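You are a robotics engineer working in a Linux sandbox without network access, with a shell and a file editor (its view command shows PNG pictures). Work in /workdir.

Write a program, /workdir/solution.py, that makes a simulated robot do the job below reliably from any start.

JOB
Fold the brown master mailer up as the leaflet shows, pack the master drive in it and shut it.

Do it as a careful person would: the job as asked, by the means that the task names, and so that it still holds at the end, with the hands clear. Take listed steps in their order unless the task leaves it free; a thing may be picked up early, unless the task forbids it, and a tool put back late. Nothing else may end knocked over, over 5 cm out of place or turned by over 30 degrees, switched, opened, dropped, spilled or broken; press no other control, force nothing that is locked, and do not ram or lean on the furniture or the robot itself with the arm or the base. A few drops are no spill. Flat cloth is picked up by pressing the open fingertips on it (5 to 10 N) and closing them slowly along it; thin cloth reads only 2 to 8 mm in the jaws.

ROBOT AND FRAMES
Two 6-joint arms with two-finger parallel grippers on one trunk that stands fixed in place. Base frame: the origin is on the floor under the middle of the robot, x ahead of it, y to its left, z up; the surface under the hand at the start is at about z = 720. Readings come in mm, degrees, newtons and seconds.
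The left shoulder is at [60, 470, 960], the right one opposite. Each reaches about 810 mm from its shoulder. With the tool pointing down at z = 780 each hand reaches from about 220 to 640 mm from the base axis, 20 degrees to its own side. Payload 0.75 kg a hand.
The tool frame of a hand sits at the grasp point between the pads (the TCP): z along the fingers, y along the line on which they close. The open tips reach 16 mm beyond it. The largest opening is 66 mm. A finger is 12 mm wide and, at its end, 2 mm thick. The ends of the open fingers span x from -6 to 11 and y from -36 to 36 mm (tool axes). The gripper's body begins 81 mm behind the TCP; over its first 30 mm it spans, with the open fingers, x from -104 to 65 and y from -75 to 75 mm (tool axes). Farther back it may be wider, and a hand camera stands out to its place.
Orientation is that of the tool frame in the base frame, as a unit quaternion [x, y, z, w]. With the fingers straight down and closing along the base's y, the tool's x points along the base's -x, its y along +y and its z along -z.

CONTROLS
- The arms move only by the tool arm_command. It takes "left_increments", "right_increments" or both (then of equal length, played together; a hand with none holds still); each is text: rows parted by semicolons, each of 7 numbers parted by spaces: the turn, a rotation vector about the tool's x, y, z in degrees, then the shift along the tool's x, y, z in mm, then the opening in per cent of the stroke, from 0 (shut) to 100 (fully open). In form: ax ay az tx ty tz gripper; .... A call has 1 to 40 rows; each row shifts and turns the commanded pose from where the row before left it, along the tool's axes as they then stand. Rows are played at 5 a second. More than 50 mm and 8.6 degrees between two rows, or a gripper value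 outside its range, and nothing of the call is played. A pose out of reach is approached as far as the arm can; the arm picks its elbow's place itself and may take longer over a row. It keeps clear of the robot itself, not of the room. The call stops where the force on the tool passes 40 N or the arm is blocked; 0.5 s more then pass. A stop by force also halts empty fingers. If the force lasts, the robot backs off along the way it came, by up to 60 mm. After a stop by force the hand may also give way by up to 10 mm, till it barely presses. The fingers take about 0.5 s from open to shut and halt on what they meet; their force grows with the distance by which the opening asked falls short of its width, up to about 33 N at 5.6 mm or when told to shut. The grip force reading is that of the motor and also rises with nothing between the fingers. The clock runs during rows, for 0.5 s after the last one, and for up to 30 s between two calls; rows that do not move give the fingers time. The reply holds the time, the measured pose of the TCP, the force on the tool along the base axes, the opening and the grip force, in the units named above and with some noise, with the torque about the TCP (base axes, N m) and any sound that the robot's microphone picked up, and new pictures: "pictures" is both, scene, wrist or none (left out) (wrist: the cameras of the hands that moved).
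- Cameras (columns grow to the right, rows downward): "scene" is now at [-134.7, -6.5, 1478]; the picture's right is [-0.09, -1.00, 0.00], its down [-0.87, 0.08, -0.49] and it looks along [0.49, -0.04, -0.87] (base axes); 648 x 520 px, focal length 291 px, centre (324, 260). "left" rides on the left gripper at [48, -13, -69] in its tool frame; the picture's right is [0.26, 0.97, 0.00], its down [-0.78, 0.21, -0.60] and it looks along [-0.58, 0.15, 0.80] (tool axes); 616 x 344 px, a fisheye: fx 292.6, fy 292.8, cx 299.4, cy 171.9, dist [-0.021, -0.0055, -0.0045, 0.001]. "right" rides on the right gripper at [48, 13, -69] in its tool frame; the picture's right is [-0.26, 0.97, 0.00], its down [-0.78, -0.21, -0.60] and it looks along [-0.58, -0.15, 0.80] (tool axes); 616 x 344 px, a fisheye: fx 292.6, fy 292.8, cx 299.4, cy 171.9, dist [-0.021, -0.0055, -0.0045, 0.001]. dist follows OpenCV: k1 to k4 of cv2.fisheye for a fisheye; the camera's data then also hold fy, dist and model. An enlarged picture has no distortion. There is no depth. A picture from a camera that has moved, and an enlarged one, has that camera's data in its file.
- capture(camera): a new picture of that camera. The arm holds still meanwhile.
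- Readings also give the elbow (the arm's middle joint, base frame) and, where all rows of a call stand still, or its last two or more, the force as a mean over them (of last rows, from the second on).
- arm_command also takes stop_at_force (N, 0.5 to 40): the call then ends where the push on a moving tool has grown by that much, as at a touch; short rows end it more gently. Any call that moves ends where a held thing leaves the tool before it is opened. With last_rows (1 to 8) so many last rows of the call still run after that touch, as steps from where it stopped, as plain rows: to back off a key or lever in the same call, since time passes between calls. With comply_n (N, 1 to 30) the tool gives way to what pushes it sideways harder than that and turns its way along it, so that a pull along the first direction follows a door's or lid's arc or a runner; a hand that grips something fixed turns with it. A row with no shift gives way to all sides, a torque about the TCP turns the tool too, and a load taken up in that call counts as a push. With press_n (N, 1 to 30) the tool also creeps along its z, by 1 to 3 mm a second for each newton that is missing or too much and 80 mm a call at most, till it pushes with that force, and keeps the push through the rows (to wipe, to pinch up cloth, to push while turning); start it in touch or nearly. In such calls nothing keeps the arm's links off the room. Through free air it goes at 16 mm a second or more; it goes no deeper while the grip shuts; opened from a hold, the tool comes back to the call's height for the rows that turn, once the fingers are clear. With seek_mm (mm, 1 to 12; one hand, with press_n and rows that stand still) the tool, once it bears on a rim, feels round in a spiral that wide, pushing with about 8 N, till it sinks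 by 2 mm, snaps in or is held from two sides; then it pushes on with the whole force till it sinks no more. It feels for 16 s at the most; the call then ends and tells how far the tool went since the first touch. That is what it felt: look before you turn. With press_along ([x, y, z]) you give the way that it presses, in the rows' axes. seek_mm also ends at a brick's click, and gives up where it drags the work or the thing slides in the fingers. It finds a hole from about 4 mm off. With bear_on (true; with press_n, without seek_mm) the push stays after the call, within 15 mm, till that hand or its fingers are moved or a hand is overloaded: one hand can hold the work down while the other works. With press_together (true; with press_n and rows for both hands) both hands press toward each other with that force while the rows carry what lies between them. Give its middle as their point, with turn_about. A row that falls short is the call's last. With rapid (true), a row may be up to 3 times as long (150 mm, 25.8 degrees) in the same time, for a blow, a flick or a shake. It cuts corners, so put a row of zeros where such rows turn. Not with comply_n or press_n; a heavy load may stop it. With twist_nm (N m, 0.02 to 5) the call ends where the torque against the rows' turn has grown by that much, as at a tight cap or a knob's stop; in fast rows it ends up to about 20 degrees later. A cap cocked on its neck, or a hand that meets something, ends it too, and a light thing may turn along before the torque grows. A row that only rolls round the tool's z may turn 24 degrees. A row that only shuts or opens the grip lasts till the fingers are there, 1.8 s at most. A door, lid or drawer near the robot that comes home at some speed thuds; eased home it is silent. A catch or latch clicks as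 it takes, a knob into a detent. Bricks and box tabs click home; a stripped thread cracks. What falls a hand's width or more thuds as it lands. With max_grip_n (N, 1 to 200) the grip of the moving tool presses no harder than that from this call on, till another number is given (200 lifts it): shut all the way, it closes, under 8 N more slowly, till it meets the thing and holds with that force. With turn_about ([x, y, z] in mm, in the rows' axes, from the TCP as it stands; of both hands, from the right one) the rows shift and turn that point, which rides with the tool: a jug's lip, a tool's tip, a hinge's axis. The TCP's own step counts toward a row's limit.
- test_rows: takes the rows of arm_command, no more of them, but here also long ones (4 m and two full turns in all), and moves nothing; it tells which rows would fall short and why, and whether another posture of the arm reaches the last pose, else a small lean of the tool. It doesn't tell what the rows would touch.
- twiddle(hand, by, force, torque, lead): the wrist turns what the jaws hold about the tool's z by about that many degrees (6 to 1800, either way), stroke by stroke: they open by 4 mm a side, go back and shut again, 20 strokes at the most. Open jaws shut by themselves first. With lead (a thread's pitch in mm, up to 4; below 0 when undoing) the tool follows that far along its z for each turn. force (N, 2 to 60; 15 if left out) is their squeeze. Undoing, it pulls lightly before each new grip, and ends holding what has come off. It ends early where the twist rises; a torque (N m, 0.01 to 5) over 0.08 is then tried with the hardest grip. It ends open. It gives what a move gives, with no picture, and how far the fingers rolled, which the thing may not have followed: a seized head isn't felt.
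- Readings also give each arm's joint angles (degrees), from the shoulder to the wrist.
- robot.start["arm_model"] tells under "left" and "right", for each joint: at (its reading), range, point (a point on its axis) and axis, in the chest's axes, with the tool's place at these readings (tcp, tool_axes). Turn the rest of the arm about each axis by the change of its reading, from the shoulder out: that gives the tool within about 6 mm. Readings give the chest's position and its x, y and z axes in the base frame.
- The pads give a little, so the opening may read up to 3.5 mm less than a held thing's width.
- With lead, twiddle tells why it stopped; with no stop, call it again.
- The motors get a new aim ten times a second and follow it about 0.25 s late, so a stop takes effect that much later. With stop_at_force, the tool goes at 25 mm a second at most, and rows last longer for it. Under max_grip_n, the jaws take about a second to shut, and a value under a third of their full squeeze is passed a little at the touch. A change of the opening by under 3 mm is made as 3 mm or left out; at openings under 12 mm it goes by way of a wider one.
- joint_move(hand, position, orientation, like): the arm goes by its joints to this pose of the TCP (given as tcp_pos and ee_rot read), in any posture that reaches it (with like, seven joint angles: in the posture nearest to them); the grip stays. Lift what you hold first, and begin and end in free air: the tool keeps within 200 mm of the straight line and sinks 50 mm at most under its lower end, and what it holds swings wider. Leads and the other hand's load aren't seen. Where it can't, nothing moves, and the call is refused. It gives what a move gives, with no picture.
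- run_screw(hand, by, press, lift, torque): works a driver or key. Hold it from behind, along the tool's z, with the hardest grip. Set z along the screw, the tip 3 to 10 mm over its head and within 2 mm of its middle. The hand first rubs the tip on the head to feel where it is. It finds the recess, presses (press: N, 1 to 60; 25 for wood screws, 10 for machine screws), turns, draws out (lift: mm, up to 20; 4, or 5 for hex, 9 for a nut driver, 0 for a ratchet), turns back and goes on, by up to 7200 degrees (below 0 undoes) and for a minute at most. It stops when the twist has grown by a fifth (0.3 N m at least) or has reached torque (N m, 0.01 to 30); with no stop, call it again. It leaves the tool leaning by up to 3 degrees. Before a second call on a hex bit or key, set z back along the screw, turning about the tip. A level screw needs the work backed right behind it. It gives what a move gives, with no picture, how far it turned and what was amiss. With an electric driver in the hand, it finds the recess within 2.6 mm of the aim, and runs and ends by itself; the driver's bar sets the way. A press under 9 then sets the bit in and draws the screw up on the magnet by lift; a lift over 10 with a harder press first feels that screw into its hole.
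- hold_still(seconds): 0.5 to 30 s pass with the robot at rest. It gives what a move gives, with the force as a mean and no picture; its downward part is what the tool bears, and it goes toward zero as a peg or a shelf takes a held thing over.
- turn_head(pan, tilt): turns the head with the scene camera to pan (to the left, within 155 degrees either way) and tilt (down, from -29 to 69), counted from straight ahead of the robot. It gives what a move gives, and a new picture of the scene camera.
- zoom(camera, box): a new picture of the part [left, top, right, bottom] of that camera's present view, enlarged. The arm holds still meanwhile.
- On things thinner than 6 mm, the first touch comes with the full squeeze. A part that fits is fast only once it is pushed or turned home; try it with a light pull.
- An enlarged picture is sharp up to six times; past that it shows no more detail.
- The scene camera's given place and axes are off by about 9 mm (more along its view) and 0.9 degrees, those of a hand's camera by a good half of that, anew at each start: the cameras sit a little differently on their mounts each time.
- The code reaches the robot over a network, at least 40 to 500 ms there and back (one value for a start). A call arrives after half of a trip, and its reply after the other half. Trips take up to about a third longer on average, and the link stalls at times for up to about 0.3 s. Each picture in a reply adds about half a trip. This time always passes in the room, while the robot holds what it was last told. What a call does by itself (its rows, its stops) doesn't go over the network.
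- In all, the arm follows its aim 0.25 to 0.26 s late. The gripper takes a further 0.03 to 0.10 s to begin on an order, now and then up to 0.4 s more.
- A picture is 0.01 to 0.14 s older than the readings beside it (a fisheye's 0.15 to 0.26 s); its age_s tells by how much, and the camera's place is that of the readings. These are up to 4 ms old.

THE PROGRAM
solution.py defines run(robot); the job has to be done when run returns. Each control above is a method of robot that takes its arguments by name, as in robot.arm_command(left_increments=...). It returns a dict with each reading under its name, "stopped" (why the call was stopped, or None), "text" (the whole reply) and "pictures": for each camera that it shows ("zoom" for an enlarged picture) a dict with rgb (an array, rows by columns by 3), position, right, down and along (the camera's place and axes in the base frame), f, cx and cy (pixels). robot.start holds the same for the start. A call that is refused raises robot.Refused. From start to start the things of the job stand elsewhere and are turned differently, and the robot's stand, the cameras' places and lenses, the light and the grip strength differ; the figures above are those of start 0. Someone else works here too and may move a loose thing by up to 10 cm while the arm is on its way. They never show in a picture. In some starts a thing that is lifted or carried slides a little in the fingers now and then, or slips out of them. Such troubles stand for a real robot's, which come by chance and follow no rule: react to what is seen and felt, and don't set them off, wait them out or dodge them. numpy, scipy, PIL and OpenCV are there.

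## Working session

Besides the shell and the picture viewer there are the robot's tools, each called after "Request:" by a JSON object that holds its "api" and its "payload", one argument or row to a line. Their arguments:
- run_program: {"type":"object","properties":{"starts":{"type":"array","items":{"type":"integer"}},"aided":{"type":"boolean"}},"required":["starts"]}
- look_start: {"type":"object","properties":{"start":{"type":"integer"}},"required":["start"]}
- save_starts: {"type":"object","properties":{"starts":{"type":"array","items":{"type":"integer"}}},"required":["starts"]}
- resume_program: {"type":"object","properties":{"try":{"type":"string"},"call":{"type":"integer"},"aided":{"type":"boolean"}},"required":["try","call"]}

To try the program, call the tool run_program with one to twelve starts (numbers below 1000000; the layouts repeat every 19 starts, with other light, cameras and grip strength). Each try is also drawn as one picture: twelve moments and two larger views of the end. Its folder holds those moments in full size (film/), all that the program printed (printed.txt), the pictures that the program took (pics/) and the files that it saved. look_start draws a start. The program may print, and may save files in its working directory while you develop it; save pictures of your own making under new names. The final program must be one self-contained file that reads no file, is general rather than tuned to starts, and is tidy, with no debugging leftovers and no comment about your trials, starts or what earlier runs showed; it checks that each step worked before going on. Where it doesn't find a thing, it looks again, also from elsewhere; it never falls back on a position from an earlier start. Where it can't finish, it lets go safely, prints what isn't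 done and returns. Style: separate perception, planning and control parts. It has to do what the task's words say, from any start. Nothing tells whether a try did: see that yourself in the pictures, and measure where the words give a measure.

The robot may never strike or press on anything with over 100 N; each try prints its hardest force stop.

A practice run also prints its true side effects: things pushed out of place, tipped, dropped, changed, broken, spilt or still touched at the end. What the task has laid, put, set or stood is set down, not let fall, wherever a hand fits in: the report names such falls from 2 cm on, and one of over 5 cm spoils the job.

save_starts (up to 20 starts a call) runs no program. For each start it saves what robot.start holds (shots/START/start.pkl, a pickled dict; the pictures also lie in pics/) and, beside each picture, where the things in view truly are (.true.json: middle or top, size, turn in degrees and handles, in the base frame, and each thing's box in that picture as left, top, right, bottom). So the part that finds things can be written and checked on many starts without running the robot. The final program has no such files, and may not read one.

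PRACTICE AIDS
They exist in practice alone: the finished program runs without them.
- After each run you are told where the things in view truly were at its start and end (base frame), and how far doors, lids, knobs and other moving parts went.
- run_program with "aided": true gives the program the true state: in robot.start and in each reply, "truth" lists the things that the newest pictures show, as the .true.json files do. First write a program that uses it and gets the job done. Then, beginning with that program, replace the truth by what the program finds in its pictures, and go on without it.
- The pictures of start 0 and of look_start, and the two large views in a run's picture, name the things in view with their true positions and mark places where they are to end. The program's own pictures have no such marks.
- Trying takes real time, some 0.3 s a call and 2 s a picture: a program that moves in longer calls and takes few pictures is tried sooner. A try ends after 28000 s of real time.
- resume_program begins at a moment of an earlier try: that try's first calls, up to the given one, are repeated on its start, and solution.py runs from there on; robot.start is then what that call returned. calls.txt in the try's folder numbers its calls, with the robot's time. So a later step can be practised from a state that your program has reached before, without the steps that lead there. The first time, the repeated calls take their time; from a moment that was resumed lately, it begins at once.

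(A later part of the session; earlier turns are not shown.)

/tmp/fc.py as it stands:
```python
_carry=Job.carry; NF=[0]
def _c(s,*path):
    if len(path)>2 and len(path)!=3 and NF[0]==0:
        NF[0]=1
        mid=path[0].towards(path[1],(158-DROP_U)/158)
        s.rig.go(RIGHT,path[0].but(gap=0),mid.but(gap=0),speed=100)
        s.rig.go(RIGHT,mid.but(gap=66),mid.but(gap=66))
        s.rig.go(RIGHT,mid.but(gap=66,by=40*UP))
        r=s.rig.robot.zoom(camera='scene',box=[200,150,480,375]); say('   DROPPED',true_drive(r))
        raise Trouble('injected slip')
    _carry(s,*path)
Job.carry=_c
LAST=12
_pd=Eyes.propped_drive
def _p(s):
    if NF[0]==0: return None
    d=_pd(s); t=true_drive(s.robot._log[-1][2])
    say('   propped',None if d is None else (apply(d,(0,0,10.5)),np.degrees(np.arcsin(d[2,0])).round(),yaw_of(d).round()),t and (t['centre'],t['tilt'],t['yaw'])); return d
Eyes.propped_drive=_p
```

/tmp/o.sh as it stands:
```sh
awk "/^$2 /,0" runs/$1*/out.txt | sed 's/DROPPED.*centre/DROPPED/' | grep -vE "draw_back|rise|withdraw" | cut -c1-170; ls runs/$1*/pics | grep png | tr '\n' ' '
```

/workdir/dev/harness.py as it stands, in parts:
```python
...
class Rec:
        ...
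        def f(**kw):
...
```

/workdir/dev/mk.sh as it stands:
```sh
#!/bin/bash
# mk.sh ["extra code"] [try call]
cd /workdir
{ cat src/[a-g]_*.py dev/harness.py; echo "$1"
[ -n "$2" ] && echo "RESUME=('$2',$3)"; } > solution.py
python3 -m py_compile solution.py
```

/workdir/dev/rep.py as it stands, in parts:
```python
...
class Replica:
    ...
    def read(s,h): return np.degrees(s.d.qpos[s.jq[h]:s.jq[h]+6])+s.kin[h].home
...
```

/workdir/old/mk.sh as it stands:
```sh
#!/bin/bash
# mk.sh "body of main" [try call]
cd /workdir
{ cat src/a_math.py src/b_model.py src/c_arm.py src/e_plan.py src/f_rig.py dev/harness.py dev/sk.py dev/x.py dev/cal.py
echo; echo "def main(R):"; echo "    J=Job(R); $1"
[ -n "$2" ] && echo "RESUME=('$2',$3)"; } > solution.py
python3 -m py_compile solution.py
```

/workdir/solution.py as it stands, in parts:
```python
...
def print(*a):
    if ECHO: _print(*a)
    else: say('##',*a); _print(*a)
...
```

```bash
cd /workdir && cat > dev/final.sh <<'X'
#!/bin/bash
cd /workdir
python3 - <<'E'
import glob
parts=[open(p).read().strip('\n') for p in sorted(glob.glob('src/[a-g]_*.py'))]
open('solution.py','w').write('\n\n\n'.join(parts)+'\n')
E
python3 -m py_compile solution.py; awk 'length>120' solution.py; grep -nE "truth|open\(|pickle|trial|start [0-9]" solution.py; wc -l solution.py
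X
chmod +x dev/final.sh; dev/final.sh; cp solution.py /tmp/final_v6.py; cp -r src /tmp/src_v14; cat src/a_math.py src/b_model.py src/c_arm.py src/f_rig.py
```

```text
1988 solution.py
"""Fold the roll-end mailer, pack the drive in it and shut it.

Parts: geometry and models, perception, planning (tool paths) and control.
Lengths are in mm, angles in degrees and forces in newtons.
"""
import contextlib
import copy
import itertools
import re

import cv2
import numpy as np
from scipy.ndimage import map_coordinates
from scipy.spatial import ConvexHull
from scipy.spatial.transform import Rotation

# ======================================================================
# Geometry
# ======================================================================

TABLE_Z = 720.0
UP = np.array([0.0, 0.0, 1.0])
LEFT, RIGHT = -1, 1


class Trouble(Exception):
    """A step could not be done."""


def require(condition, problem):
    if not condition:
        raise Trouble(problem)


def steps(first, last, size):
    return np.linspace(first, last, max(1, int(np.ceil(abs(last - first) / size))) + 1)


def sind(a):
    return np.sin(np.radians(a))


def cosd(a):
    return np.cos(np.radians(a))


def unit(v):
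    v = np.asarray(v, float)
    return v / np.linalg.norm(v)


def at_most(v, length):
    return v * length / max(length, np.linalg.norm(v))


def cross(a, b):
    return np.array([a[1] * b[2] - a[2] * b[1], a[2] * b[0] - a[0] * b[2], a[0] * b[1] - a[1] * b[0]])


def wrap(angle, period=360.0):
    return (angle + period / 2) % period - period / 2


def frame(rot=np.eye(3), pos=(0, 0, 0)):
    out = np.eye(4)
    out[:3, :3], out[:3, 3] = rot, pos
    return out


def shift(*pos):
    return frame(pos=pos)


def turn(axis, angle, about=(0, 0, 0)):
    """Turn by an angle about a unit axis through a point."""
    x, y, z = axis
    skew = np.array([[0, -z, y], [z, 0, -x], [-y, x, 0]], float)
    rot = np.eye(3) + sind(angle) * skew + (1 - cosd(angle)) * skew @ skew
    return frame(rot, about - rot @ about)


def inverse(pose):
    return frame(pose[:3, :3].T, -pose[:3, :3].T @ pose[:3, 3])


def apply(pose, points):
    return np.asarray(points, float) @ pose[:3, :3].T + pose[:3, 3]


def rotvec(rot):
    return np.degrees(Rotation.from_matrix(rot).as_rotvec())


def spin(vector):
    return Rotation.from_rotvec(np.radians(vector)).as_matrix()


def on_table(x, y, yaw):
    return shift(x, y, TABLE_Z) @ turn(UP, yaw)


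def yaw_of(pose):
    return np.degrees(np.arctan2(pose[1, 0], pose[0, 0]))


def part_way(start, goal, part):
    """A pose on the table, between two others."""
    x, y = start[:2, 3] + (goal[:2, 3] - start[:2, 3]) * part
    return on_table(x, y, yaw_of(start) + yaw_of(inverse(start) @ goal) * part)


def near(pose, other, distance, angle):
    between = inverse(pose) @ other
    return np.linalg.norm(between[:3, 3]) < distance and abs(yaw_of(between)) < angle


def block(xs, ys, zs):
    return np.array(list(itertools.product(xs, ys, zs)), float)


def filled(corners):
    """The corners of a convex solid, and points between them."""
    return np.vstack([(corners[:, None] * part + corners * (1 - part)).reshape(-1, 3) for part in (0.25, 0.5)])


# ======================================================================
# The mailer and the drive: u runs to the right, v towards the lid, z up from the table
# ======================================================================

CARD = 3.0
MID = CARD / 2
HALF_LENGTH, HALF_WIDTH, WALL = 88.3, 56.5, 53.0
LID_HINGE, TUCK_HINGE = 109.6, 219.2
EAR_HINGE, WING_HINGE, WING_EDGE, SIDE_EDGE = 84.8, 77.0, 119.5, 197.0
TOP_HINGE, INNER_HINGE = 141.2, 148.1
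FRONT, BACK = -1, 1
EAR = {FRONT: "front ear", BACK: "back ear"}
DRIVE = np.vstack([block((-43, 43), (-22, 22), (5, 16)) + 5 * unit(outward)
                   for outward in block(*[(-1, 0, 1)] * 3) if outward.any()])
CUT_EDGES = {"front": block(steps(-82, 82, 1), [-109.5], [MID]),
             **{(EAR[FRONT], side): block(side * steps(100, 116, 1), [-106.5], [MID]) for side in (LEFT, RIGHT)}}


def mirrored(outline):
    return [(-u, v) for u, v in reversed(outline)]


def whole(half):
    return half + mirrored(half)


def make_panels():
    """Panel name -> (parent, point on its crease, outward direction, outline in the flat blank)."""
    panels = {
        "base": (None, None, None, whole([(88.3, -56.5), (88.3, 56.5)])),
        "front": ("base", (0, -HALF_WIDTH), (0, -1),
                  whole([(0.1, -99), (5, -100.5), (8.6, -104), (10.2, -109.5), (84.8, -109.5), (84.8, -56.5)])),
        "back": ("base", (0, HALF_WIDTH), (0, 1), whole([(84.8, 56.5), (84.8, 109.6)])),
        "lid": ("back", (0, LID_HINGE), (0, 1), whole([(77, 109.6), (77, 219.2)])),
        "tuck": ("lid", (0, TUCK_HINGE), (0, 1),
                 whole([(71.5, 219.2), (71.5, 245), (69, 254), (62, 262), (52, 266)])),
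    }
    ear = [(84.8, 59.6), (132, 59.6), (135.6, 63), (135.6, 91.5), (111, 105.8), (84.8, 107.5)]
    right_half = {
        "back ear": ("back", EAR_HINGE, ear),
        "front ear": ("front", EAR_HINGE, [(u, -v) for u, v in reversed(ear)]),
        "outer": ("base", HALF_LENGTH, [(88.3, -58), (141.2, -58), (141.2, 58), (88.3, 58)]),
        "top": ("outer", TOP_HINGE, [(141.2, -54.5), (148.1, -54.5), (148.1, 54.5), (141.2, 54.5)]),
        "inner": ("top", INNER_HINGE, [(148.1, -54.5), (197, -51.3), (197, 51.3), (148.1, 54.5)]),
        "wing": ("lid", WING_HINGE, [(77, 113), (88, 114.5), (101, 128), (111, 142.5), (119.5, 158.5),
                                     (119.5, 198), (77, 213)]),
    }
    for side in (LEFT, RIGHT):
        for name, (parent, hinge, outline) in right_half.items():
            parent = (parent, side) if parent in right_half else parent
            panels[name, side] = (parent, (side * hinge, 0), (side, 0), outline if side > 0 else mirrored(outline))
    return panels


PANELS = make_panels()


def panel_pose(name, angles):
    """Takes points of the flat blank to where they lie at these crease angles."""
    parent, hinge, outward, _ = PANELS[name]
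    if parent is None:
        return np.eye(4)
    fold = turn((outward[1], -outward[0], 0), angles.get(name, 0.0), np.array([*hinge, MID]))
    return panel_pose(parent, angles) @ fold


def panel_point(name, angles, u, v, z=0.0):
    return apply(panel_pose(name, angles), (u, v, z))


def slab(outline, low, high):
    return np.array([(u, v, z) for z in (low, high) for u, v in outline], float)


SLABS = {name: slab(panel[3], 0, CARD) for name, panel in PANELS.items()}


def mailer_solids(pose, angles):
    return [apply(pose @ panel_pose(name, angles), corners) for name, corners in SLABS.items()]


def propped(tilt, v, yaw):
    """The pose of a drive that leans on the right side wall: from inside if the tilt is positive, else from outside."""
    inside = np.sign(tilt)
    on_edge = shift(EAR_HINGE - 2.5 * inside, v, WALL + CARD) @ turn(UP, yaw) @ turn((0, -1, 0), tilt)
    return on_edge @ shift(47 * inside - (WALL + MID) / sind(tilt), 0, 0)

# ======================================================================
# The arms
# ======================================================================

HAND = {LEFT: "left", RIGHT: "right"}
TIP = np.array([3.0, 0.0, 16.0])
STROKE = 66.0
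JOINTS = [0, 1, 3, 4, 5, 6]
STIFFNESS = np.radians([80, 265, 227, 60, 100, 30]) * 1000  # N mm per degree
BENCH = on_table(380, 30, -90)  # the middle of the space that both hands reach, with axes like the mailer's
PLATFORM = block((60, 178), (-380, 380), (760, 833))
HAND_BODY = [block((-27, 27), (-76, 76), (-102, -72)), block((-30, 30), (-30, 30), (-230, -100)),
             block((-115, -25), (-24, 24), (-144, -97)), block((25, 66), (-22, 22), (-93, -62))]
FINGER_SECTIONS = [(16, (-2, 8), (0, 1.5)), (-20, (-15, 15.3), (4, 18)), (-75, (-26, 35), (5, 32))]


def hand_solids(gap):
    """Convex parts of a hand in its tool frame; the first two are the fingertips."""
    return [np.vstack([block(xs, finger * (np.array(ys) + gap / 2), [z]) for z, xs, ys in FINGER_SECTIONS[i:i + 2]])
            for i in (0, 1) for finger in (1, -1)] + HAND_BODY


OPEN_HAND = np.unique(np.vstack([filled(part) for part in hand_solids(STROKE)]), axis=0)


class Kinematics:
    """Forward and inverse kinematics of one arm, from the robot's own arm model."""

    def __init__(self, model, chest):
        self.home = np.array(model["at"])[JOINTS]
        self.points = np.array(model["point"])[JOINTS] + chest
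        self.axes = np.array([unit(model["axis"][j]) for j in JOINTS])
        self.limits = np.array(model["range"])[JOINTS]
        left, _, right = np.linalg.svd(np.array(model["tool_axes"]).T)
        self.tool = frame(left @ right, np.array(model["tcp"]) + chest)

    def corrected(self, offsets):
        """The same arm, with joints that truly stand by these angles beyond their readings."""
        arm = copy.copy(self)
        arm.home = self.home - offsets
        return arm

    def chain(self, q):
        """The tool's pose, and each joint's axis and a point on it."""
        pose, axes, points = np.eye(4), [], []
        for axis, point, angle in zip(self.axes, self.points, q - self.home):
            axes.append(pose[:3, :3] @ axis)
            points.append(apply(pose, point))
            pose = pose @ turn(axis, angle, point)
        return pose @ self.tool, np.array(axes), np.array(points)

    def solve(self, goal, q):
        """Joint angles for a tool pose, next to q, and the distance by which they miss it."""
        q = np.array(q, float)
        for _ in range(60):
            pose, axes, points = self.chain(q)
            error = np.r_[goal[:3, 3] - pose[:3, 3], 200 * np.radians(rotvec(goal[:3, :3] @ pose[:3, :3].T))]
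            if np.abs(error).max() < 0.01:
                break
            jacobian = np.vstack([np.cross(axes, pose[:3, 3] - points).T, 200 * axes.T])
            step = np.degrees(np.linalg.solve(jacobian.T @ jacobian + 4 * np.eye(6), jacobian.T @ error))
            q += step * min(1.0, 17 / np.abs(step).max())
        return q, np.abs(error).max()

    def follow(self, goal, q):
        """Joint angles for a tool pose, next to q, and whether the arm can take them."""
        q, miss = self.solve(goal, q)
        low, high = self.limits.T
        return q, miss < 0.5 and q[2] > 8 and (q > low + 2).all() and (q < high - 2).all()

    def posture(self, goal):
        """Joint angles for a tool pose with the wrist bent down, and whether the arm can take them."""
        for roll in (0, 120, -120):
            q = self.solve(goal, (40, 35, 85, 20, 65, roll))[0]
            q, fits = self.follow(goal, np.r_[q[:5], wrap(q[5])])
            if fits and q[4] > 0:
                return q, True
        return q, False

    def droop(self, q):
        """Per joint: how far it sags under the arm's weight, and half the width of its friction band."""
        pose, axes, points = self.chain(q)
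        mass = [0.7 * points[4] + 0.3 * pose[:3, 3] if j < 3 else pose[:3, 3] for j in range(6)]
        lever = np.array([cross(mass[j] - points[j], (0, 0, -1)) @ axes[j] for j in range(6)])
        sag = np.array([0, lever[1] / 453, lever[2] / 541, 0.04 + 0.0038 * lever[3], -0.03, 0.04])
        band = np.array([0.13, abs(lever[1]) / 579, abs(lever[2]) / 541, 0.32, 0.22, 0.22])
        return sag, band

    def give(self, q, force, at):
        """How far each joint gives way when a point of the tool pushes with this force."""
        pose, axes, points = self.chain(q)
        return np.cross(axes, apply(pose, at) - points) @ force / STIFFNESS


# ======================================================================
# Control: the arms
# ======================================================================


class Arm:
    """Turns waypoints into rows, making up for the joints' offsets, sag, friction and softness."""

    def __init__(self, side, reading):
        self.name = HAND[side]
        self.nominal = Kinematics(reading["arm_model"][self.name], reading["chest position"][2] * UP)
        self.model = self.nominal
        self.rub, self.command = np.zeros(6), None
        self.take_over(reading, STROKE)

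    def joints(self, reading):
        pose = frame(Rotation.from_quat(reading[self.name + "_ee_rot"]).as_matrix(), reading[self.name + "_tcp_pos"])
        return self.nominal.solve(pose, np.array(reading[self.name + "_joint angles"])[JOINTS])[0]

    def take_over(self, reading, gap):
        """Go on from where the arm has come to rest; its commanded pose is not known."""
        self.q, self.anchored = self.joints(reading), False
        self.way = Way(self.model.chain(self.q)[0] @ shift(*TIP), gap)

    def correct(self, offsets):
        self.model = self.nominal.corrected(offsets)
        self.way.pose = self.model.chain(self.q)[0] @ shift(*self.way.contact)

    def solids(self, reading):
        """Convex parts that cover the hand and the forearm."""
        pose, _, points = self.model.chain(self.joints(reading))
        forearm = np.vstack([points[j] + block(*[(-40, 40)] * 3) for j in (2, 4)])
        return [apply(pose, part) for part in hand_solids(reading[self.name + "_opening"])] + [forearm]

    def spread(self, ways, speed):
        """Fill in waypoints, one for each row."""
        filled, last = [], self.way
        for goal in ways:
            length = max(np.linalg.norm(goal.tip - last.tip), np.linalg.norm(goal.tcp[:3, 3] - last.tcp[:3, 3]) / 2)
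            angle = np.linalg.norm(rotvec(last.pose[:3, :3].T @ goal.pose[:3, :3]))
            count = int(np.ceil(max(5 * length / speed, angle / 6.5, np.linalg.norm(goal.force - last.force) / 3,
                                    abs(goal.gap - last.gap) / 22, 0.5)))
            filled += [last.towards(goal, (i + 1) / count) for i in range(count)]
            last = goal
        return filled

    def swing(self, goal):
        """Waypoints of a move by the joints, for big turns of the wrist."""
        q, fits = self.model.posture(goal.tcp)
        require(fits, f"the {self.name} hand cannot reach {goal.tip.round()}")
        ways = []
        for part in steps(0, 1, 6 / max(6, np.abs(q - self.q).max()))[1:]:
            between = self.way.but().towards(goal, part)
            between.pose = self.model.chain(self.q + (q - self.q) * part)[0] @ shift(*between.contact)
            ways.append(between)
        return ways

    def postures(self, ways):
        q = self.q
        for goal in ways:
            q, fits = self.model.follow(goal.tcp, q)
            require(fits, f"the {self.name} hand cannot reach {goal.tip.round()}")
            yield goal, q

    def rows(self, postures):
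        rows = []
        for goal, q in postures:
            self.rub = np.clip(self.rub + (q - self.q) / 0.08, -1, 1)
            sag, band = self.model.droop(q)
            aim = self.nominal.chain(q - sag + band * self.rub + self.model.give(q, goal.force, goal.contact))[0]
            step = inverse(self.command) @ aim
            twist, move = at_most(rotvec(step[:3, :3]), 8.5), at_most(step[:3, 3], 49.5)
            rows.append([*twist, *move, np.clip(100 * goal.gap / STROKE, 0, 100)])
            self.q, self.way, self.command = q, goal, self.command @ frame(spin(twist), move)
        return [" ".join(f"{value:.4f}" for value in row) for row in rows]


class Rig:
    """Both arms. Waypoints are given in a work frame, mostly the mailer's."""

    def __init__(self, robot):
        self.robot, self.reading = robot, robot.start
        self.arms = {side: Arm(side, robot.start) for side in HAND}
        self.work = np.eye(4)
        self.clicked = False

    def anchor(self, side):
        """Make the commanded pose known, by a joint move to where the hand is; till one is taken, it is a guess."""
        arm = self.arms[side]
        arm.command = pose = arm.nominal.chain(self.joints(side))[0]
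        with contextlib.suppress(self.robot.Refused):
            self.reading = self.robot.joint_move(
                hand=arm.name, position=pose[:3, 3].tolist(), like=self.reading[arm.name + "_joint angles"],
                orientation=Rotation.from_matrix(pose[:3, :3]).as_quat().tolist())
            arm.anchored = True

    def joints(self, side):
        return self.arms[side].joints(self.reading)

    def solids(self):
        return [part for arm in self.arms.values() for part in arm.solids(self.reading)]

    def way(self, side):
        return self.arms[side].way.seen_from(inverse(self.work))

    def tip(self, side):
        arm = self.arms[side]
        return apply(inverse(self.work) @ arm.model.chain(self.joints(side))[0], arm.way.contact)

    def opening(self, side):
        return self.reading[HAND[side] + "_opening"]

    def heard_click(self):
        """Whether something has clicked since this was last asked."""
        clicked, self.clicked = self.clicked, False
        return clicked

    def wait(self, seconds):
        self.reading = self.robot.hold_still(seconds=seconds)

    def local(self, ways):
        return [w.seen_from(inverse(self.work)) for w in ways]

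    def spread(self, side, ways, speed):
        return self.local(self.arms[side].spread([w.seen_from(self.work) for w in ways], speed))

    def go(self, side, *ways, speed=120):
        self.together({side: ways}, speed)

    def swing(self, goals):
        """Move by the joints, through free air."""
        self.together({side: self.local(self.arms[side].swing(goal.seen_from(self.work)))
                       for side, goal in goals.items()}, 200)

    def together(self, paths, speed=120):
        """Move along waypoints. Nothing moves unless all of them are within reach."""
        paths = {side: self.arms[side].spread([w.seen_from(self.work) for w in ways], speed)
                 for side, ways in paths.items()}
        count = max(map(len, paths.values()))
        paths = {side: list(self.arms[side].postures(ways + ways[-1:] * (count - len(ways))))
                 for side, ways in paths.items()}
        done = 0
        for _ in range(count // 40 + 5):
            done += self.play({side: ways[done:done + 40] for side, ways in paths.items()})
            if done == count:
                return
        raise Trouble("an arm cannot follow its path")

    def play(self, paths):
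        """One call. Gives the number of rows that are done with."""
        for side in paths:
            if not self.arms[side].anchored:
                self.anchor(side)
        rows = {HAND[side] + "_increments": "; ".join(self.arms[side].rows(ways)) for side, ways in paths.items()}
        self.reading = self.robot.arm_command(pictures="none", **rows)
        self.clicked |= "click" in self.reading["text"]
        short, stop = re.search(r"out of reach.*?row (\d+)", self.reading["text"]), self.reading["stopped"]
        for side in HAND if stop else paths if short else ():
            arm = self.arms[side]
            arm.take_over(self.reading, self.opening(side) if arm.way.gap else 0.0)
        if stop:
            # Card that gives way between jaws which are not yet shut can read as a thing that slips out of them.
            slip = re.search(r"row (\d+).*left the tool", stop)
            require(slip and all(any(spot.gap for spot, _ in ways) for ways in paths.values()),
                    f"a move was stopped ({stop})")
            return int(slip.group(1)) - 1
        return int(short.group(1)) if short else max(map(len, paths.values()))
```

```bash
cd /workdir && cat src/e_plan.py; python3 - <<'E'
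import ast,re
s=open('solution.py').read(); t=ast.parse(s)
names=[n.name for n in ast.walk(t) if isinstance(n,(ast.FunctionDef,ast.ClassDef))]+[x.id for n in t.body if isinstance(n,ast.Assign) for tg in n.targets for x in ast.walk(tg) if isinstance(x,ast.Name)]
print('unused:',[n for n in set(names) if len(re.findall(r'\b'+n+r'\b',s))<2])
E
```

```text
# ======================================================================
# Planning: fingertip paths in the mailer's frame
# ======================================================================


class Way:
    """A waypoint: a frame at the fingertip, the opening, which finger is meant and the force it is to exert."""

    def __init__(self, pose, gap=0.0, offset=0.0, force=(0, 0, 0)):
        self.pose, self.gap, self.offset, self.force = pose, gap, offset, np.asarray(force, float)

    @property
    def tip(self):
        return self.pose[:3, 3]

    @property
    def contact(self):
        return TIP + (0, self.offset, 0)

    @property
    def tcp(self):
        return self.pose @ shift(*-self.contact)

    def seen_from(self, pose):
        return Way(pose @ self.pose, self.gap, self.offset, pose[:3, :3] @ self.force)

    def but(self, by=(0, 0, 0), back=0.0, gap=None, force=(0, 0, 0)):
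        """The same waypoint, shifted, drawn back along the fingers or with another opening or force."""
        pose = shift(*by) @ self.pose @ shift(0, 0, -back)
        return Way(pose, self.gap if gap is None else gap, self.offset, force)

    def pressing(self, force):
        return self.but(force=-force * UP)

    def towards(self, other, part):
        rot = self.pose[:3, :3] @ spin(part * rotvec(self.pose[:3, :3].T @ other.pose[:3, :3]))
        mix = [a + (b - a) * part for a, b in ((self.tip, other.tip), (self.gap, other.gap),
                                               (self.offset, other.offset), (self.force, other.force))]
        return Way(frame(rot, mix[0]), *mix[1:])


def way(side, tip, out=0.0, back=0.0, roll=0.0, gap=0.0, finger=(0, 0), force=(0, 0, 0)):
    """A waypoint for the hand of one side.

    The hand leans `out` to its own side and `back` towards the lid. At roll 0 the fingers close along u; roll 90
    turns the bulky side of the hand towards the other hand. `finger`, a direction, puts the fingertip
    on that side at `tip`, not the middle between the two.
    """
    along = -unit((side * np.tan(np.radians(out)), np.tan(np.radians(back)), 1))
    x = np.array([side * sind(roll), -cosd(roll), 0])
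    x = unit(x - along * (x @ along))
    pose = frame(np.column_stack([x, cross(along, x), along]), tip)
    return Way(pose, gap, np.sign(pose[:2, 1] @ finger) * (gap / 2 + 1), force)


def blend(keys, at):
    """The row of a table at a value of its first column."""
    keys = np.array(keys, float)
    return [np.interp(at, keys[:, 0], column) for column in keys.T[1:]]


def on_card(side, u, v, out, back=0.0, roll=0.0):
    """A fingertip on flat card. It has to keep well off the creases, in which it would lodge."""
    return way(side, (u, v, CARD + 0.5), out, back, roll)


def out_of_sight(side):
    return way(side, (side * 290, -70, 240), 15, 0, 0, STROKE).seen_from(BENCH)


def parked(side):
    return way(side, (side * 190, -30, 130), 30)


def showing_fingers(side):
    """Postures that show the camera the fingertips, with each joint at a range of angles."""
    postures = [(130, -60, 100, 30, 10, -90), (110, 60, 55, 10, 10, -90), (130, -30, 100, 10, -20, -45),
                (130, -60, 90, 30, 10, 0), (130, -60, 100, 40, -10, 0), (110, 60, 100, 50, -10, 90),
                (110, 90, 80, 40, -10, 90), (120, 90, 70, 30, -10, 90)]
    return [way(side, (side * u, v, z), *lean, STROKE).seen_from(BENCH) for u, v, z, *lean in postures]


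def is_free(model, spot):
    """Whether an arm reaches a waypoint of the base frame, clear of the platform and of what stands far back."""
    x, _, z = apply(spot.tcp, np.vstack(hand_solids(spot.gap))).T
    q, fits = model.posture(spot.tcp)
    easy = q[1] < model.limits[1, 1] - 4 and q[2] > 45
    return fits and easy and x.max() < 610 and not ((x < 184) & (z < 845)).any()


def risk(spots, obstacles):
    """A cost for the parts of a hand that may touch something at these waypoints."""
    return 10 * np.sqrt(sum(obstacles(apply(spot.tcp, OPEN_HAND)) for spot in spots))


def cheapest(options, problem):
    require(options, problem)
    return min(options, key=lambda option: option[0])[1]


# ---- Laying the things out


TRAY_PLACE, LID_PLACE = on_table(376, 48, -90), on_table(360, 44, -90)
LOW = 17  # the height at which the drive is carried
DRIVE_ROOM = block(steps(-48, 48, 12), steps(-36, 36, 12), [0])
OVER_THE_WALL = [(158, -6, LOW - CARD), (158, -6, WALL + 32), (0, -6, WALL + 32), (0, 0, WALL)]
OFF_THE_WALL = [(EAR_HINGE, -6, WALL + 32), *OVER_THE_WALL[2:]]


def flat_place(pose):
    """Where the flat blank is worked on."""
    return on_table(310, np.clip(pose[1, 3], 40, 108), -90)


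def folding_place(pose, crowding):
    """Farther from the robot, where there is room to work on the front wall, and on the right side flap."""
    hand = at_flap(RIGHT, SIDE_EDGE + 16, 9).tcp
    return min((on_table(384, y, -90) for y in steps(pose[1, 3], 138, 6)),
               key=lambda place: crowding(apply(place @ hand, OPEN_HAND)))


def way_to_go(drive):
    """The shift along x that brings the drive to where it can be gripped; 0 if it lies there already."""
    x = drive[0, 3]
    return 0.0 if 250 < x < 525 else np.clip(x, 280, 505) - x


def packing_place(drive):
    """Where the box leaves room to get at the drive. A drive that is not seen may lie behind the lid."""
    lacking = 90 if drive is None else (200 if way_to_go(drive) else 150) - (LID_PLACE[1, 3] - drive[1, 3])
    return shift(0, min(lacking + 40, 75), 0) @ LID_PLACE if lacking > 0 else LID_PLACE


def plan_drag(models, start, goal, flat):
    """For each hand, the path of a fingertip that presses on the blank and slides it to its goal.

    Where they cannot both reach it, one hand alone takes it nearer by its middle.
    """
    poses = [part_way(start, goal, part) for part in steps(0, 1, 0.1)]
    spots = [(120, 0), (172, 0), (184, 0)] + ([(110, 80), (97, 172), (55, 0)] if flat else [])

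    def options(side, spots):
        paths = ([on_card(side, 0, 0, out).seen_from(on_table(*apply(pose, (side * u, v, 0))[:2], -90))
                  for pose in poses] for u, v in spots for out in (22, 36))
        return [path for path in paths if all(is_free(models[side], spot) for spot in path[::5])]

    def room(pair):
        return min(min(left.tip[1] - right.tip[1] for left, right in zip(*pair)), 200)

    pair = max(itertools.product(options(LEFT, spots), options(RIGHT, spots)), key=room, default=None)
    if pair is not None and room(pair) > 130:
        return dict(zip((LEFT, RIGHT), pair))
    alone = [{side: path} for side in HAND for path in options(side, [(0, 82 if flat else 0)])]
    require(alone, "the mailer is out of reach")
    return alone[0]


def dragging(path, force):
    """A fingertip's path, pressing down and pushing against the table's friction."""
    ahead = at_most((path[-1].tip - path[0].tip) / 20, 1)
    return [spot.but(force=force * (0.45 * ahead - UP)) for spot in path[1:]]


def is_aside(drive, start, goal, margin=0):
    """Whether the drive is clear of the blank, going from start to goal, of the folding hands and of the lid."""
    corners = apply(drive, block((-48, 0, 48), (-27, 27), [0]))
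    u, v, _ = apply(inverse(goal), corners).T
    if not ((u > 156 + margin) & (v > 138 + margin)).all() or LID_PLACE[1, 3] - drive[1, 3] < 152 + margin:
        return False
    for part in steps(0, 1, 0.2):
        spots = apply(inverse(part_way(start, goal, part)), corners)[:, :2]
        if any(cv2.pointPolygonTest(np.float32(panel[3]), tuple(spot), True) > -9 - margin
               for panel in PANELS.values() for spot in spots):
            return False
    return True


def place_aside(start, goal, crowding):
    def crowded(pose):
        return crowding(apply(pose, DRIVE_ROOM))

    places = [goal @ shift(u, 182, 0) for u in range(220, 330, 5)]
    places = [pose for pose in places if is_aside(pose, start, goal, 12) and crowded(pose) < 8]
    require(places, "there is no free place for the drive")
    return min(places, key=crowded)


def plan_nudge(model, drive, obstacles):
    """The path of a fingertip on the drive's top, which slides it to where there is room to grip it."""
    nearer = way_to_go(drive)
    goal = min((shift(nearer, aside, 0) @ drive for aside in (0, -25, 25, -50, 50)),
               key=lambda pose: obstacles(apply(pose, DRIVE_ROOM)))
    spots = [part_way(drive, goal, part)[:2, 3] + (np.clip(nearer / 6, -12, 12), 0) for part in steps(0, 1, 0.1)]
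    options = []
    for back, out, roll in itertools.product((0, -20, 20, -35, 35, -45), (0, 22, 36), (0, 90)):
        path = [way(RIGHT, (0, 0, 21), out, back, roll).seen_from(on_table(*spot, -90)) for spot in spots]
        if all(is_free(model, spot) for spot in path[::5]):
            passed = [path[0].but(by=45 * UP), *path[::2], path[-1].but(by=45 * UP)]
            options.append((risk(passed, obstacles) + out / 2 + abs(back), path))
    return cheapest(options, "the drive is out of reach")


def plan_carry(model, drive, goal, route, obstacles):
    """The grip on the drive, the waypoints of its route and the grip at its goal (either way round).

    An upright hand is best, but it leans to keep within reach, and clear of the mailer and of other things.
    It can follow only part of the tilt of a drive that leans inside the wall, which then turns level as it is set down.
    """
    drive = drive @ turn((0, 1, 0), max(0, np.degrees(np.arcsin(drive[2, 0])) - 26), DRIVE.mean(axis=0))
    options = []
    for out, back in itertools.product((0, 12, 24, 34), (0, 10, -10)):
        grip = way(RIGHT, (0, 0, 6 + 21 * abs(sind(back))), out, back, 90, STROKE)
        ends = [[spot for spot in (grip.seen_from(pose), grip.seen_from(pose @ turn(UP, 180)))
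                 if is_free(model, spot) and is_free(model, spot.but(by=80 * UP))] for pose in (drive, goal)]
        for pick, place in itertools.product(*ends):
            first, last = (model.posture(spot.tcp)[0][5] for spot in (pick, place))
            if abs(last - first) > 150 or max(abs(first), abs(last)) > 160:
                continue
            path = [pick.but(by=LOW * UP), *[place.but(by=goal[:3, :3] @ by) for by in route], place.but(by=LOW * UP)]
            passed = [pick.but(by=45 * UP), pick] + [path[0].towards(path[1], part) for part in steps(0.2, 1, 0.2)]
            cost = risk(passed, obstacles) + out ** 2 / 24 + 1.5 * abs(back) + abs(last - first) / 20
            options.append((cost, (pick, path, place)))
    return cheapest(options, "the drive is out of reach")


def tipping_over(grip, obstacles):
    """From a grip on a drive that stands on its long edge: one finger tips it flat, to the side that has room."""
    across, high = 44 * unit(grip.pose[:3, 1] * (1, 1, 0)), grip.but(by=36 * UP)

    def cost(by):
        return risk([grip.but(by=by)], obstacles) + np.linalg.norm(grip.tip + by - BENCH[:3, 3]) / 10

    return grip, high, high.but(by=min((across, -across), key=cost))


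# ---- The back wall, raised by the left wing of the lid

WING = ("wing", LEFT)


def beside_wing(away, z, force=(0, 0, 0)):
    return way(LEFT, (-WING_EDGE - away, 176, z), 20, gap=STROKE, finger=(-1, 0), force=force)


def prying(floor, top, inset):
    """A fingertip on the table presses against the flat wing's edge and takes it up by friction."""
    span = WING_EDGE - WING_HINGE
    path = [beside_wing(-inset, floor, force) for force in ((2, 0, -4), (8.4, 0, -3), (14, 0, -1))]
    for angle in steps(2, top, 4):
        radius = span - inset - np.interp(angle, (28, 60), (0, 8))
        inwards, upwards = np.array([cosd(angle), 0, -sind(angle)]), np.array([sind(angle), 0, cosd(angle)])
        force = np.interp(angle, (10, 36, 60), (14, 6, 3)) * inwards + np.interp(angle, (0, 40), (0, 3)) * upwards
        path.append(beside_wing(radius * cosd(angle) - span, floor + radius * sind(angle), force))
    return path


def under_wing(u, z, out=54):
    return way(LEFT, (u, 142, z), out, 10, 180, STROKE, (-1, 0))


def round_to_wing():
    """The hand turns round, so that its bulky side will stay on top, and comes down beside the wing."""
    return [way(LEFT, (-140, 176, 60), 20, gap=STROKE), way(LEFT, (-150, 170, 60), 25, 0, -90, STROKE),
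            under_wing(-140, 40, 40), under_wing(-130, 12)]


def wing_pinch(back, lid=None, bend=None, push=0.0):
    """The hand that pinches the wing, at these angles of the back wall, the lid and the wing."""
    lid = min(10, back / 3) if lid is None else lid
    bend = np.interp(back, (0, 50, 90, 140), (38, 30, 0, -38)) if bend is None else bend
    pose = frame(np.array([[0, 0, 1], [-1, 0, 0], [0, -1, 0]]), (-88, 142, MID)) @ turn((0, 1, 0), 18) @ turn(UP, 180)
    return Way(pose, force=push * UP).seen_from(panel_pose(WING, {"back": back, "lid": lid, WING: bend}))


def tipped_forward(angle, pull=0.0):
    """The pinched blank, tipped over the crease of its front wall."""
    pinch = wing_pinch(86 - angle / 6, -8, 0).but(force=pull * UP)
    return pinch.seen_from(turn((1, 0, 0), angle, np.array([0, -HALF_WIDTH, MID])))


# ---- The front wall, the ears and the side walls


def before_front(z):
    return way(LEFT, (64, -120, z), 5, -14, -80, STROKE, (0, -1))


def front_push(angle, force=0.0):
    pose = panel_pose("front", {"front": angle})
    radius, out, back, gap = blend([(8, 49, 5, -14, 66), (40, 44, 5, -14, 66), (58, 41, 5, -14, 66),
                                    (85, 38, 8, -17, 66), (110, 38, 10, -20, 59), (150, 38, 10, -22, 46)], angle)
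    return way(LEFT, apply(pose, (64, -HALF_WIDTH - radius, -1)), out, back, -80, gap, (0, -1),
               (pose[:3, 2] + (0.4 * pose[1, 2], 0, 0)) * force)


def wall_grip(side, wall):
    """The way in to a grip that steadies the box: on its front wall, or on the side wall next to the hand."""
    if wall == "front":
        grip = way(side, (side * 40, -HALF_WIDTH, 34), 25, 0, -90, 40)
        return [grip.but(by=(side * 50, -10, 78)), grip.but(by=45 * UP), grip]
    grip = way(side, (side * 85, -5, 37), 0, -37, 0, 40)
    return [grip.but(by=(side * 60, 0, 40), back=60), grip.but(back=60), grip]


def plan_slide(models, start, goal, locked):
    """A hand, and a wall that it can hold, to slide the box by."""
    for side in HAND:
        wall = "side" if side in locked else "front"
        if all(is_free(models[side], wall_grip(side, wall)[-1].seen_from(pose)) for pose in (start, goal)):
            return side, wall
    raise Trouble("the box is out of reach")


def ear_push(side, end, angle, z=30, radius=37):
    """The shut fingers behind an ear that is folded in by an angle."""
    radial = np.array([side * cosd(angle), -end * sind(angle)])
    normal = np.array([-side * sind(angle), -end * cosd(angle)])
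    clearance = MID + np.hypot(2 * sind(angle), 6 * cosd(angle))
    u, v = (side * EAR_HINGE, end * HALF_WIDTH) + radius * radial - clearance * normal
    back = np.interp(angle, (90, 165), (0, 16)) if end == FRONT else -np.interp(angle, (0, 55, 165), (0, 14, 16))
    return way(side, (u, v, z), 50, back)


def before_ear(side, end, z):
    """Outside an open ear. The back wall may lean outward, and its ear with it."""
    return ear_push(side, end, -42, z, 40 + z / 15).but(by=(0, 10 if end == BACK else 0, 0))


def behind_lid(side, back, lid, u=96):
    return way(side, panel_point("lid", {"back": back, "lid": lid}, side * u, 165, -14), 55)


def tilted(grip, side, angle):
    """A grip on the box, after the box has been tilted to lift the flap of one side."""
    return grip.but(by=angle / 3 * UP).seen_from(turn((0, -side, 0), angle, np.array([-side * HALF_LENGTH, 0, 0])))


def at_flap(side, u, z):
    return way(side, (side * u, -8, z), 40)


def round_crease(side, keys, finger):
    """A fingertip's path round the foot of a side wall, from rows of angle, radius, out, back, gap and force."""
    return [way(side, (side * (HALF_LENGTH + radius * cosd(angle)), -8, MID + radius * sind(angle)), out, back, 0, gap,
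                (side * finger, 0), force * np.array([-side * sind(angle), 0, cosd(angle)]))
            for angle in steps(keys[0][0], keys[-1][0], 6) for radius, out, back, gap, force in [blend(keys, angle)]]


def side_sweep(side):
    """One finger takes the flat flap up and over the ears, and the other comes to stand outside it.

    The card sticks to the finger, so the flap would buckle if the finger came nearer before the wall is upright.
    """
    return round_crease(side, [(10, 90, 40, 0, 0, 1), (62, 88, 40, 0, 0, 1.5), (88, 88, 24, -4, 0, 2),
                               (102, 87, 8, -18, 0, 3), (112, 83, 6, -26, 50, 3), (124, 73, 15, -26, 64, 2)], -1)


def side_lift(side):
    """For a flap that is curled or up: the fingers push its wall upright, then one of them opens over the top."""
    rise = round_crease(side, [(8, 68, 40, 0, 0, 0), (14, 42, 40, 0, 0, 0), (65, 42, 48, 0, 0, 1),
                               (82, 42, 52, 0, 0, 2)], 1)
    return rise + [way(side, (side * (HALF_LENGTH + u), -8, z), out, back, 0, gap, (side, 0))
                   for u, z, out, back, gap in ((20, 46, 52, 0, 22), (3, 47, 52, 0, 28), (2, 46, 48, 0, 50),
                                                (2, 45, 26, -4, 54), (2, 46, 12, -20, 50))]


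def side_roll(side):
    """The outer finger pushes the wall upright before the inner one presses the flap in; else it jams on the ears."""
    return [side_pinch(side, gap, z, out).but(force=(-side * push, 0, -press))
            for gap, z, out, push, press in ((44, 46, 15, 4, 1), (44, 41, 10, 1, 3), (42, 35, 6, 0, 3))]


def side_pinch(side, gap, z, out):
    return way(side, (side * (HALF_LENGTH + MID + 1), -8, z), out, -26, 0, gap, (side, 0))


# ---- The lid


def at_wing(side, angles, u, gap, fold=0.0):
    """Fingers astride the upright lid, at u beyond the crease of a wing, turned about that crease by `fold`."""
    upright = panel_pose("lid", angles) @ inverse(panel_pose("lid", {"back": 90}))
    spot = way(side, (side * (WING_HINGE + u), HALF_WIDTH, 123), 28, 0, 90, gap)
    return spot.seen_from(upright @ turn((0, 0, -side), fold, np.array([side * WING_HINGE, HALF_WIDTH, 0])))


def tuck_pinch(lid, tuck, out, gap=0.0):
    pose = panel_pose("tuck", {"back": 90, "lid": lid, "tuck": tuck}) @ inverse(panel_pose("tuck", {"back": 90}))
    return way(RIGHT, (12, HALF_WIDTH, WALL + MID + TUCK_HINGE - LID_HINGE + 20), out, 0, 90, gap).seen_from(pose)


def tuck_lean(model, pose, lid, tuck):
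    """The least lean of the hand at which the arm gets to the tuck flap with its elbow still bent."""
    for out in steps(24, 42, 2):
        q, fits = model.posture(tuck_pinch(lid, tuck, out).but(back=40).seen_from(pose).tcp)
        if fits and q[2] > 30:
            return out
    raise Trouble("the tuck flap is out of reach")


def lid_span(lid, tuck, on_tuck=33, on_lid=45, out=22, most_back=90, slack=0, force=(0, 0, 0)):
    """The front finger on the tuck flap, the rear one on the lid, at these distances from their crease."""
    angles = {"back": 90, "lid": lid, "tuck": tuck}
    front = panel_point("tuck", angles, 0, TUCK_HINGE + on_tuck)
    span = panel_point("lid", angles, 0, TUCK_HINGE - on_lid) - front
    back = min(most_back, -np.degrees(np.arctan2(span[2], span[1])))
    gap = np.clip(np.linalg.norm(span) - 1 + slack, 0, STROKE)
    return way(RIGHT, front, out, back, 90, gap, (0, -1)).but(back=6 * sind(out), force=force)


def lowering_lid(lid, tuck):
    """The lid is brought forward by its tuck flap, which folds further on the way.

    The rear finger passes the crease with slack, as it would stick on the flap if it came down short of it.
    """
    keys = [(-43, tuck, 22, 0, 47, -2, -21), (-15, max(76, tuck), 24, 5, 44, 8, 11),
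            (10, max(84, tuck), 29, 22, 38, 22, 7), (30, 88, 34, 35, 32, 24, 0), (50, 90, 34, 45, 24, 24, 0)]
    return [lid_span(angle, *blend(keys, angle), force=-UP) for angle in steps(lid, 50, 6)]


def behind_box(v, z, u=0.0):
    return way(LEFT, (u, HALF_WIDTH + v, z), 43, 24, 90)


def on_lid(lid, back, press=0.0):
    tip = panel_point("lid", {"back": 90, "lid": lid}, 0, TUCK_HINGE - 45, -2)
    return way(RIGHT, tip, 22, back, 90, STROKE, (0, 1)).pressing(press)
unused: []
```

```bash
cd /workdir && for r in 068 069 070 071 072 073 074 075 076 077 078; do echo $r $(grep -h "^DROP_U" runs/${r}*/solution.py) $(grep -h "propped" runs/${r}*/out.txt | head -1 | cut -c1-140); done; dev/mk.sh "$(cat /tmp/fc.py; echo DROP_U=50)" 083_start5002 222
```

```text
068 DROP_U=68
069 DROP_U=68
070 DROP_U=68 propped (array([348.9, -13.9, 765.3]), np.float64(53.0), np.float64(-89.0)) ([342.0, -14.0, 767.0], 52, -90.0)
071 DROP_U=68 propped (array([349. , -14. , 765.3]), np.float64(53.0), np.float64(-89.0)) ([342.0, -14.0, 767.0], 52, -90.0)
072 DROP_U=68 propped (array([349. , -14. , 765.3]), np.float64(53.0), np.float64(-89.0)) ([342.0, -14.0, 767.0], 52, -90.0)
073 DROP_U=100 propped None ([336.0, -140.0, 730.0], 180, 85.0)
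074 DROP_U=50 propped (array([346.9, -1.9, 760.3]), np.float64(41.0), np.float64(-89.0)) ([340.0, -1.0, 762.0], 40, -90.0)
075 DROP_U=84
076 DROP_U=128 propped (array([349.3, -85.1, 756.8]), np.float64(-35.0), np.float64(-90.0)) ([343.0, -84.0, 756.0], 36, -90.0)
077 DROP_U=143 propped None ([343.0, -95.0, 730.0], 0, -90.0)
078 DROP_U=112 propped None ([359.0, -134.0, 730.0], 180, 102.0)
```

Request:
{"api": "resume_program", "payload": {
  "try": "083_start5002",
  "call": 222,
  "aided": true
}}

```text
start 5002: the program crashed; ended at 595 s after 0 calls; force stops 0; side effects: none; picture: runs/087_start5002/film.png
truly, at the start (base frame, mm): brown master mailer middle [351.0, -3.0, 721.0], turned -66.0 degrees; master drive middle [392.0, -247.0, 730.0], turned 13.0 degrees; brown master mailer inside top [355.0, -2.0, 723.0], turned -66.0 degrees; brown master mailer left outer wall middle [305.0, 102.0, 721.0], turned to -0.0 degrees (shut 90.0, open 0.0); brown master mailer left back ear middle [382.0, 130.0, 721.0], turned to 0.0 degrees (shut 90.0, open 0.0); microphone sleeve middle [450.0, -445.0, 768.0], turned -90.0 degrees; brown master mailer left wall top middle [293.0, 129.0, 721.0], turned to 0.0 degrees (shut 90.0, open 0.0); brown master mailer back wall middle [427.0, 30.0, 721.0], turned to -0.0 degrees (shut 90.0, open 0.0); brown master mailer left inner wall middle [281.0, 156.0, 721.0], turned to 0.0 degrees (shut 90.0, open 0.0); brown master mailer left front ear middle [232.0, 64.0, 721.0], turned to -0.0 degrees (shut 90.0, open 0.0); brown master mailer front wall middle [276.0, -37.0, 721.0], turned to 0.0 degrees (shut 90.0, open 0.0); brown master mailer left lid wing middle [464.0, 151.0, 721.0], turned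 to 0.0 degrees (shut 90.0, open 0.0); microphone capsule middle [360.0, -445.0, 745.0], turned -90.0 degrees; microphone grille middle [270.0, -445.0, 753.0], turned -90.0 degrees; brown master mailer lid middle [502.0, 63.0, 721.0], turned to -0.0 degrees (shut 90.0, open 0.0); brown master mailer right outer wall middle [398.0, -109.0, 721.0], turned to -0.0 degrees (shut 90.0, open 0.0)
truly, at the end (base frame, mm): brown master mailer middle [355.0, 50.0, 721.0], turned -89.0 degrees; master drive middle [496.0, -242.0, 730.0], turned 91.0 degrees; brown master mailer inside top [359.0, 50.0, 723.0], turned -89.0 degrees; microphone sleeve middle [450.0, -445.0, 768.0], turned -90.0 degrees; brown master mailer right lid wing middle [439.0, -21.0, 828.0], turned to 102.5 degrees (shut 90.0, open 0.0); brown master mailer right back ear middle [389.0, -35.0, 747.0], turned to 89.5 degrees (shut 90.0, open 0.0); brown master mailer right outer wall middle [357.0, -39.0, 748.0], turned to 89.5 degrees (shut 90.0, open 0.0); brown master mailer right wall top middle [357.0, -35.0, 775.0], turned to 80.4 degrees (shut 90.0, open 0.0); brown master mailer right inner wall middle [357.0, -32.0, 750.0], turned to 98.7 degrees (shut 90.0, open 0.0); microphone capsule middle [360.0, -445.0, 745.0], turned -90.0 degrees; brown master mailer left lid wing middle [436.0, 125.0, 828.0], turned to 100.2 degrees (shut 90.0, open 0.0); brown master mailer left wall top middle [353.0, 135.0, 775.0], turned to 79.5 degrees (shut 90.0, open 0.0); blackened valve middle [770.0, -280.0, 752.0], turned -90.0 degrees; spare valve holder middle [770.0, -280.0, 728.0], turned -90.0 degrees; brown master mailer lid middle [450.0, 52.0, 814.0], turned to -42.7 degrees (shut 90.0, open 0.0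); brown master mailer left outer wall middle [353.0, 138.0, 748.0], turned to 89.6 degrees (shut 90.0, open 0.0)
truly, parts that move: brown master mailer left outer wall turns from 90 (shut) to 0 (open) degrees: -0 at the start, -0 to 89.6 on the way, 89.6 at the end; brown master mailer left back ear turns from 90 (shut) to 0 (open) degrees: 0 at the start, 0 to 0 on the way, 0 at the end; brown master mailer left wall top turns from 90 (shut) to 0 (open) degrees: 0 at the start, 0 to 79.5 on the way, 79.5 at the end; brown master mailer back wall turns from 90 (shut) to 0 (open) degrees: -0 at the start, -0 to -0 on the way, -0 at the end; brown master mailer left inner wall turns from 90 (shut) to 0 (open) degrees: 0 at the start, 0 to 0 on the way, 0 at the end; brown master mailer left front ear turns from 90 (shut) to 0 (open) degrees: -0 at the start, -0 to -0 on the way, -0 at the end; brown master mailer front wall turns from 90 (shut) to 0 (open) degrees: 0 at the start, 0 to 0 on the way, 0 at the end; brown master mailer left lid wing turns from 90 (shut) to 0 (open) degrees: 0 at the start, 0 to 100.2 on the way, 100.2 at the end
Traceback (most recent call last):
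  File "solution.py", line 2096, in run
    try: _run(R)
         ~~~~^^^
  File "solution.py", line 1983, in run
    if not job.attempt(name, step):
           ~~~~~~~~~~~^^^^^^^^^^^^
  File "solution.py", line 1427, in attempt
    step()
    ~~~~^^
  File "solution.py", line 1942, in pack
    self.carry_drive(drive, eyes.pose @ shift(0, 1, CARD), route)
    ~~~~~~~~~~~~~~~~^^^^^^^^^^^^^^^^^^^^^^^^^^^^^^^^^^^^^^^^^^^^^
  File "solution.py", line 1642, in carry_drive
    rig.swing({RIGHT: pick.but(by=110 * UP, gap=50)})
    ~~~~~~~~~^^^^^^^^^^^^^^^^^^^^^^^^^^^^^^^^^^^^^^^^
  File "solution.py", line 1347, in swing
    self.together({side: self.local(self.arms[side].swing(goal.seen_from(self.work)))
    ~~~~~~~~~~~~~^^^^^^^^^^^^^^^^^^^^^^^^^^^^^^^^^^^^^^^^^^^^^^^^^^^^^^^^^^^^^^^^^^^^
  File "solution.py", line 1359, in together
    done += self.play({side: ways[done:done + 40] for side, ways in paths.items()})
            ~~~~~~~~~^^^^^^^^^^^^^^^^^^^^^^^^^^^^^^^^^^^^^^^^^^^^^^^^^^^^^^^^^^^^^^
  File "solution.py", line 1370, in play
    self.reading = self.robot.arm_command(pictures="none", **rows)
                   ~~~~~~~~~~~~~~~~~~~~~~^^^^^^^^^^^^^^^^^^^^^^^^^
  File "solution.py", line 2042, in f
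    assert s._old[i][0]==name,(i,name,s._old[i][0]); r=s._old[i][2]
           ^^^^^^^^^^^^^^^^^^
AssertionError: (219, 'arm_command', 'zoom')
```

```bash
cd /workdir && sh /tmp/o.sh 087 222 | head -70; awk '/DROPPED/{f=1} f' runs/087*/out.txt | sed 's/DROPPED.*centre/DROPPED/' | grep -vE "draw_back|rise|withdraw" | cut -c1-170 | head -50
```

```text
268_zoom.png 
```

```bash
cd /workdir && sed -i '/if NF\[0\]==0: return None/d' /tmp/fc.py && cat > /tmp/o2.sh <<'E'
awk '/DROPPED/{f=1} f' runs/$1*/out.txt | sed 's/DROPPED.*centre/DROPPED/' | grep -vE "draw_back|rise|withdraw" | grep -vE "^[0-9]+ [0-9]+ f.*\|l " | cut -c1-150 | head -50
E
dev/mk.sh "$(cat /tmp/fc.py; echo DROP_U=50)" 083_start5002 222
```

```text
(no output)
```

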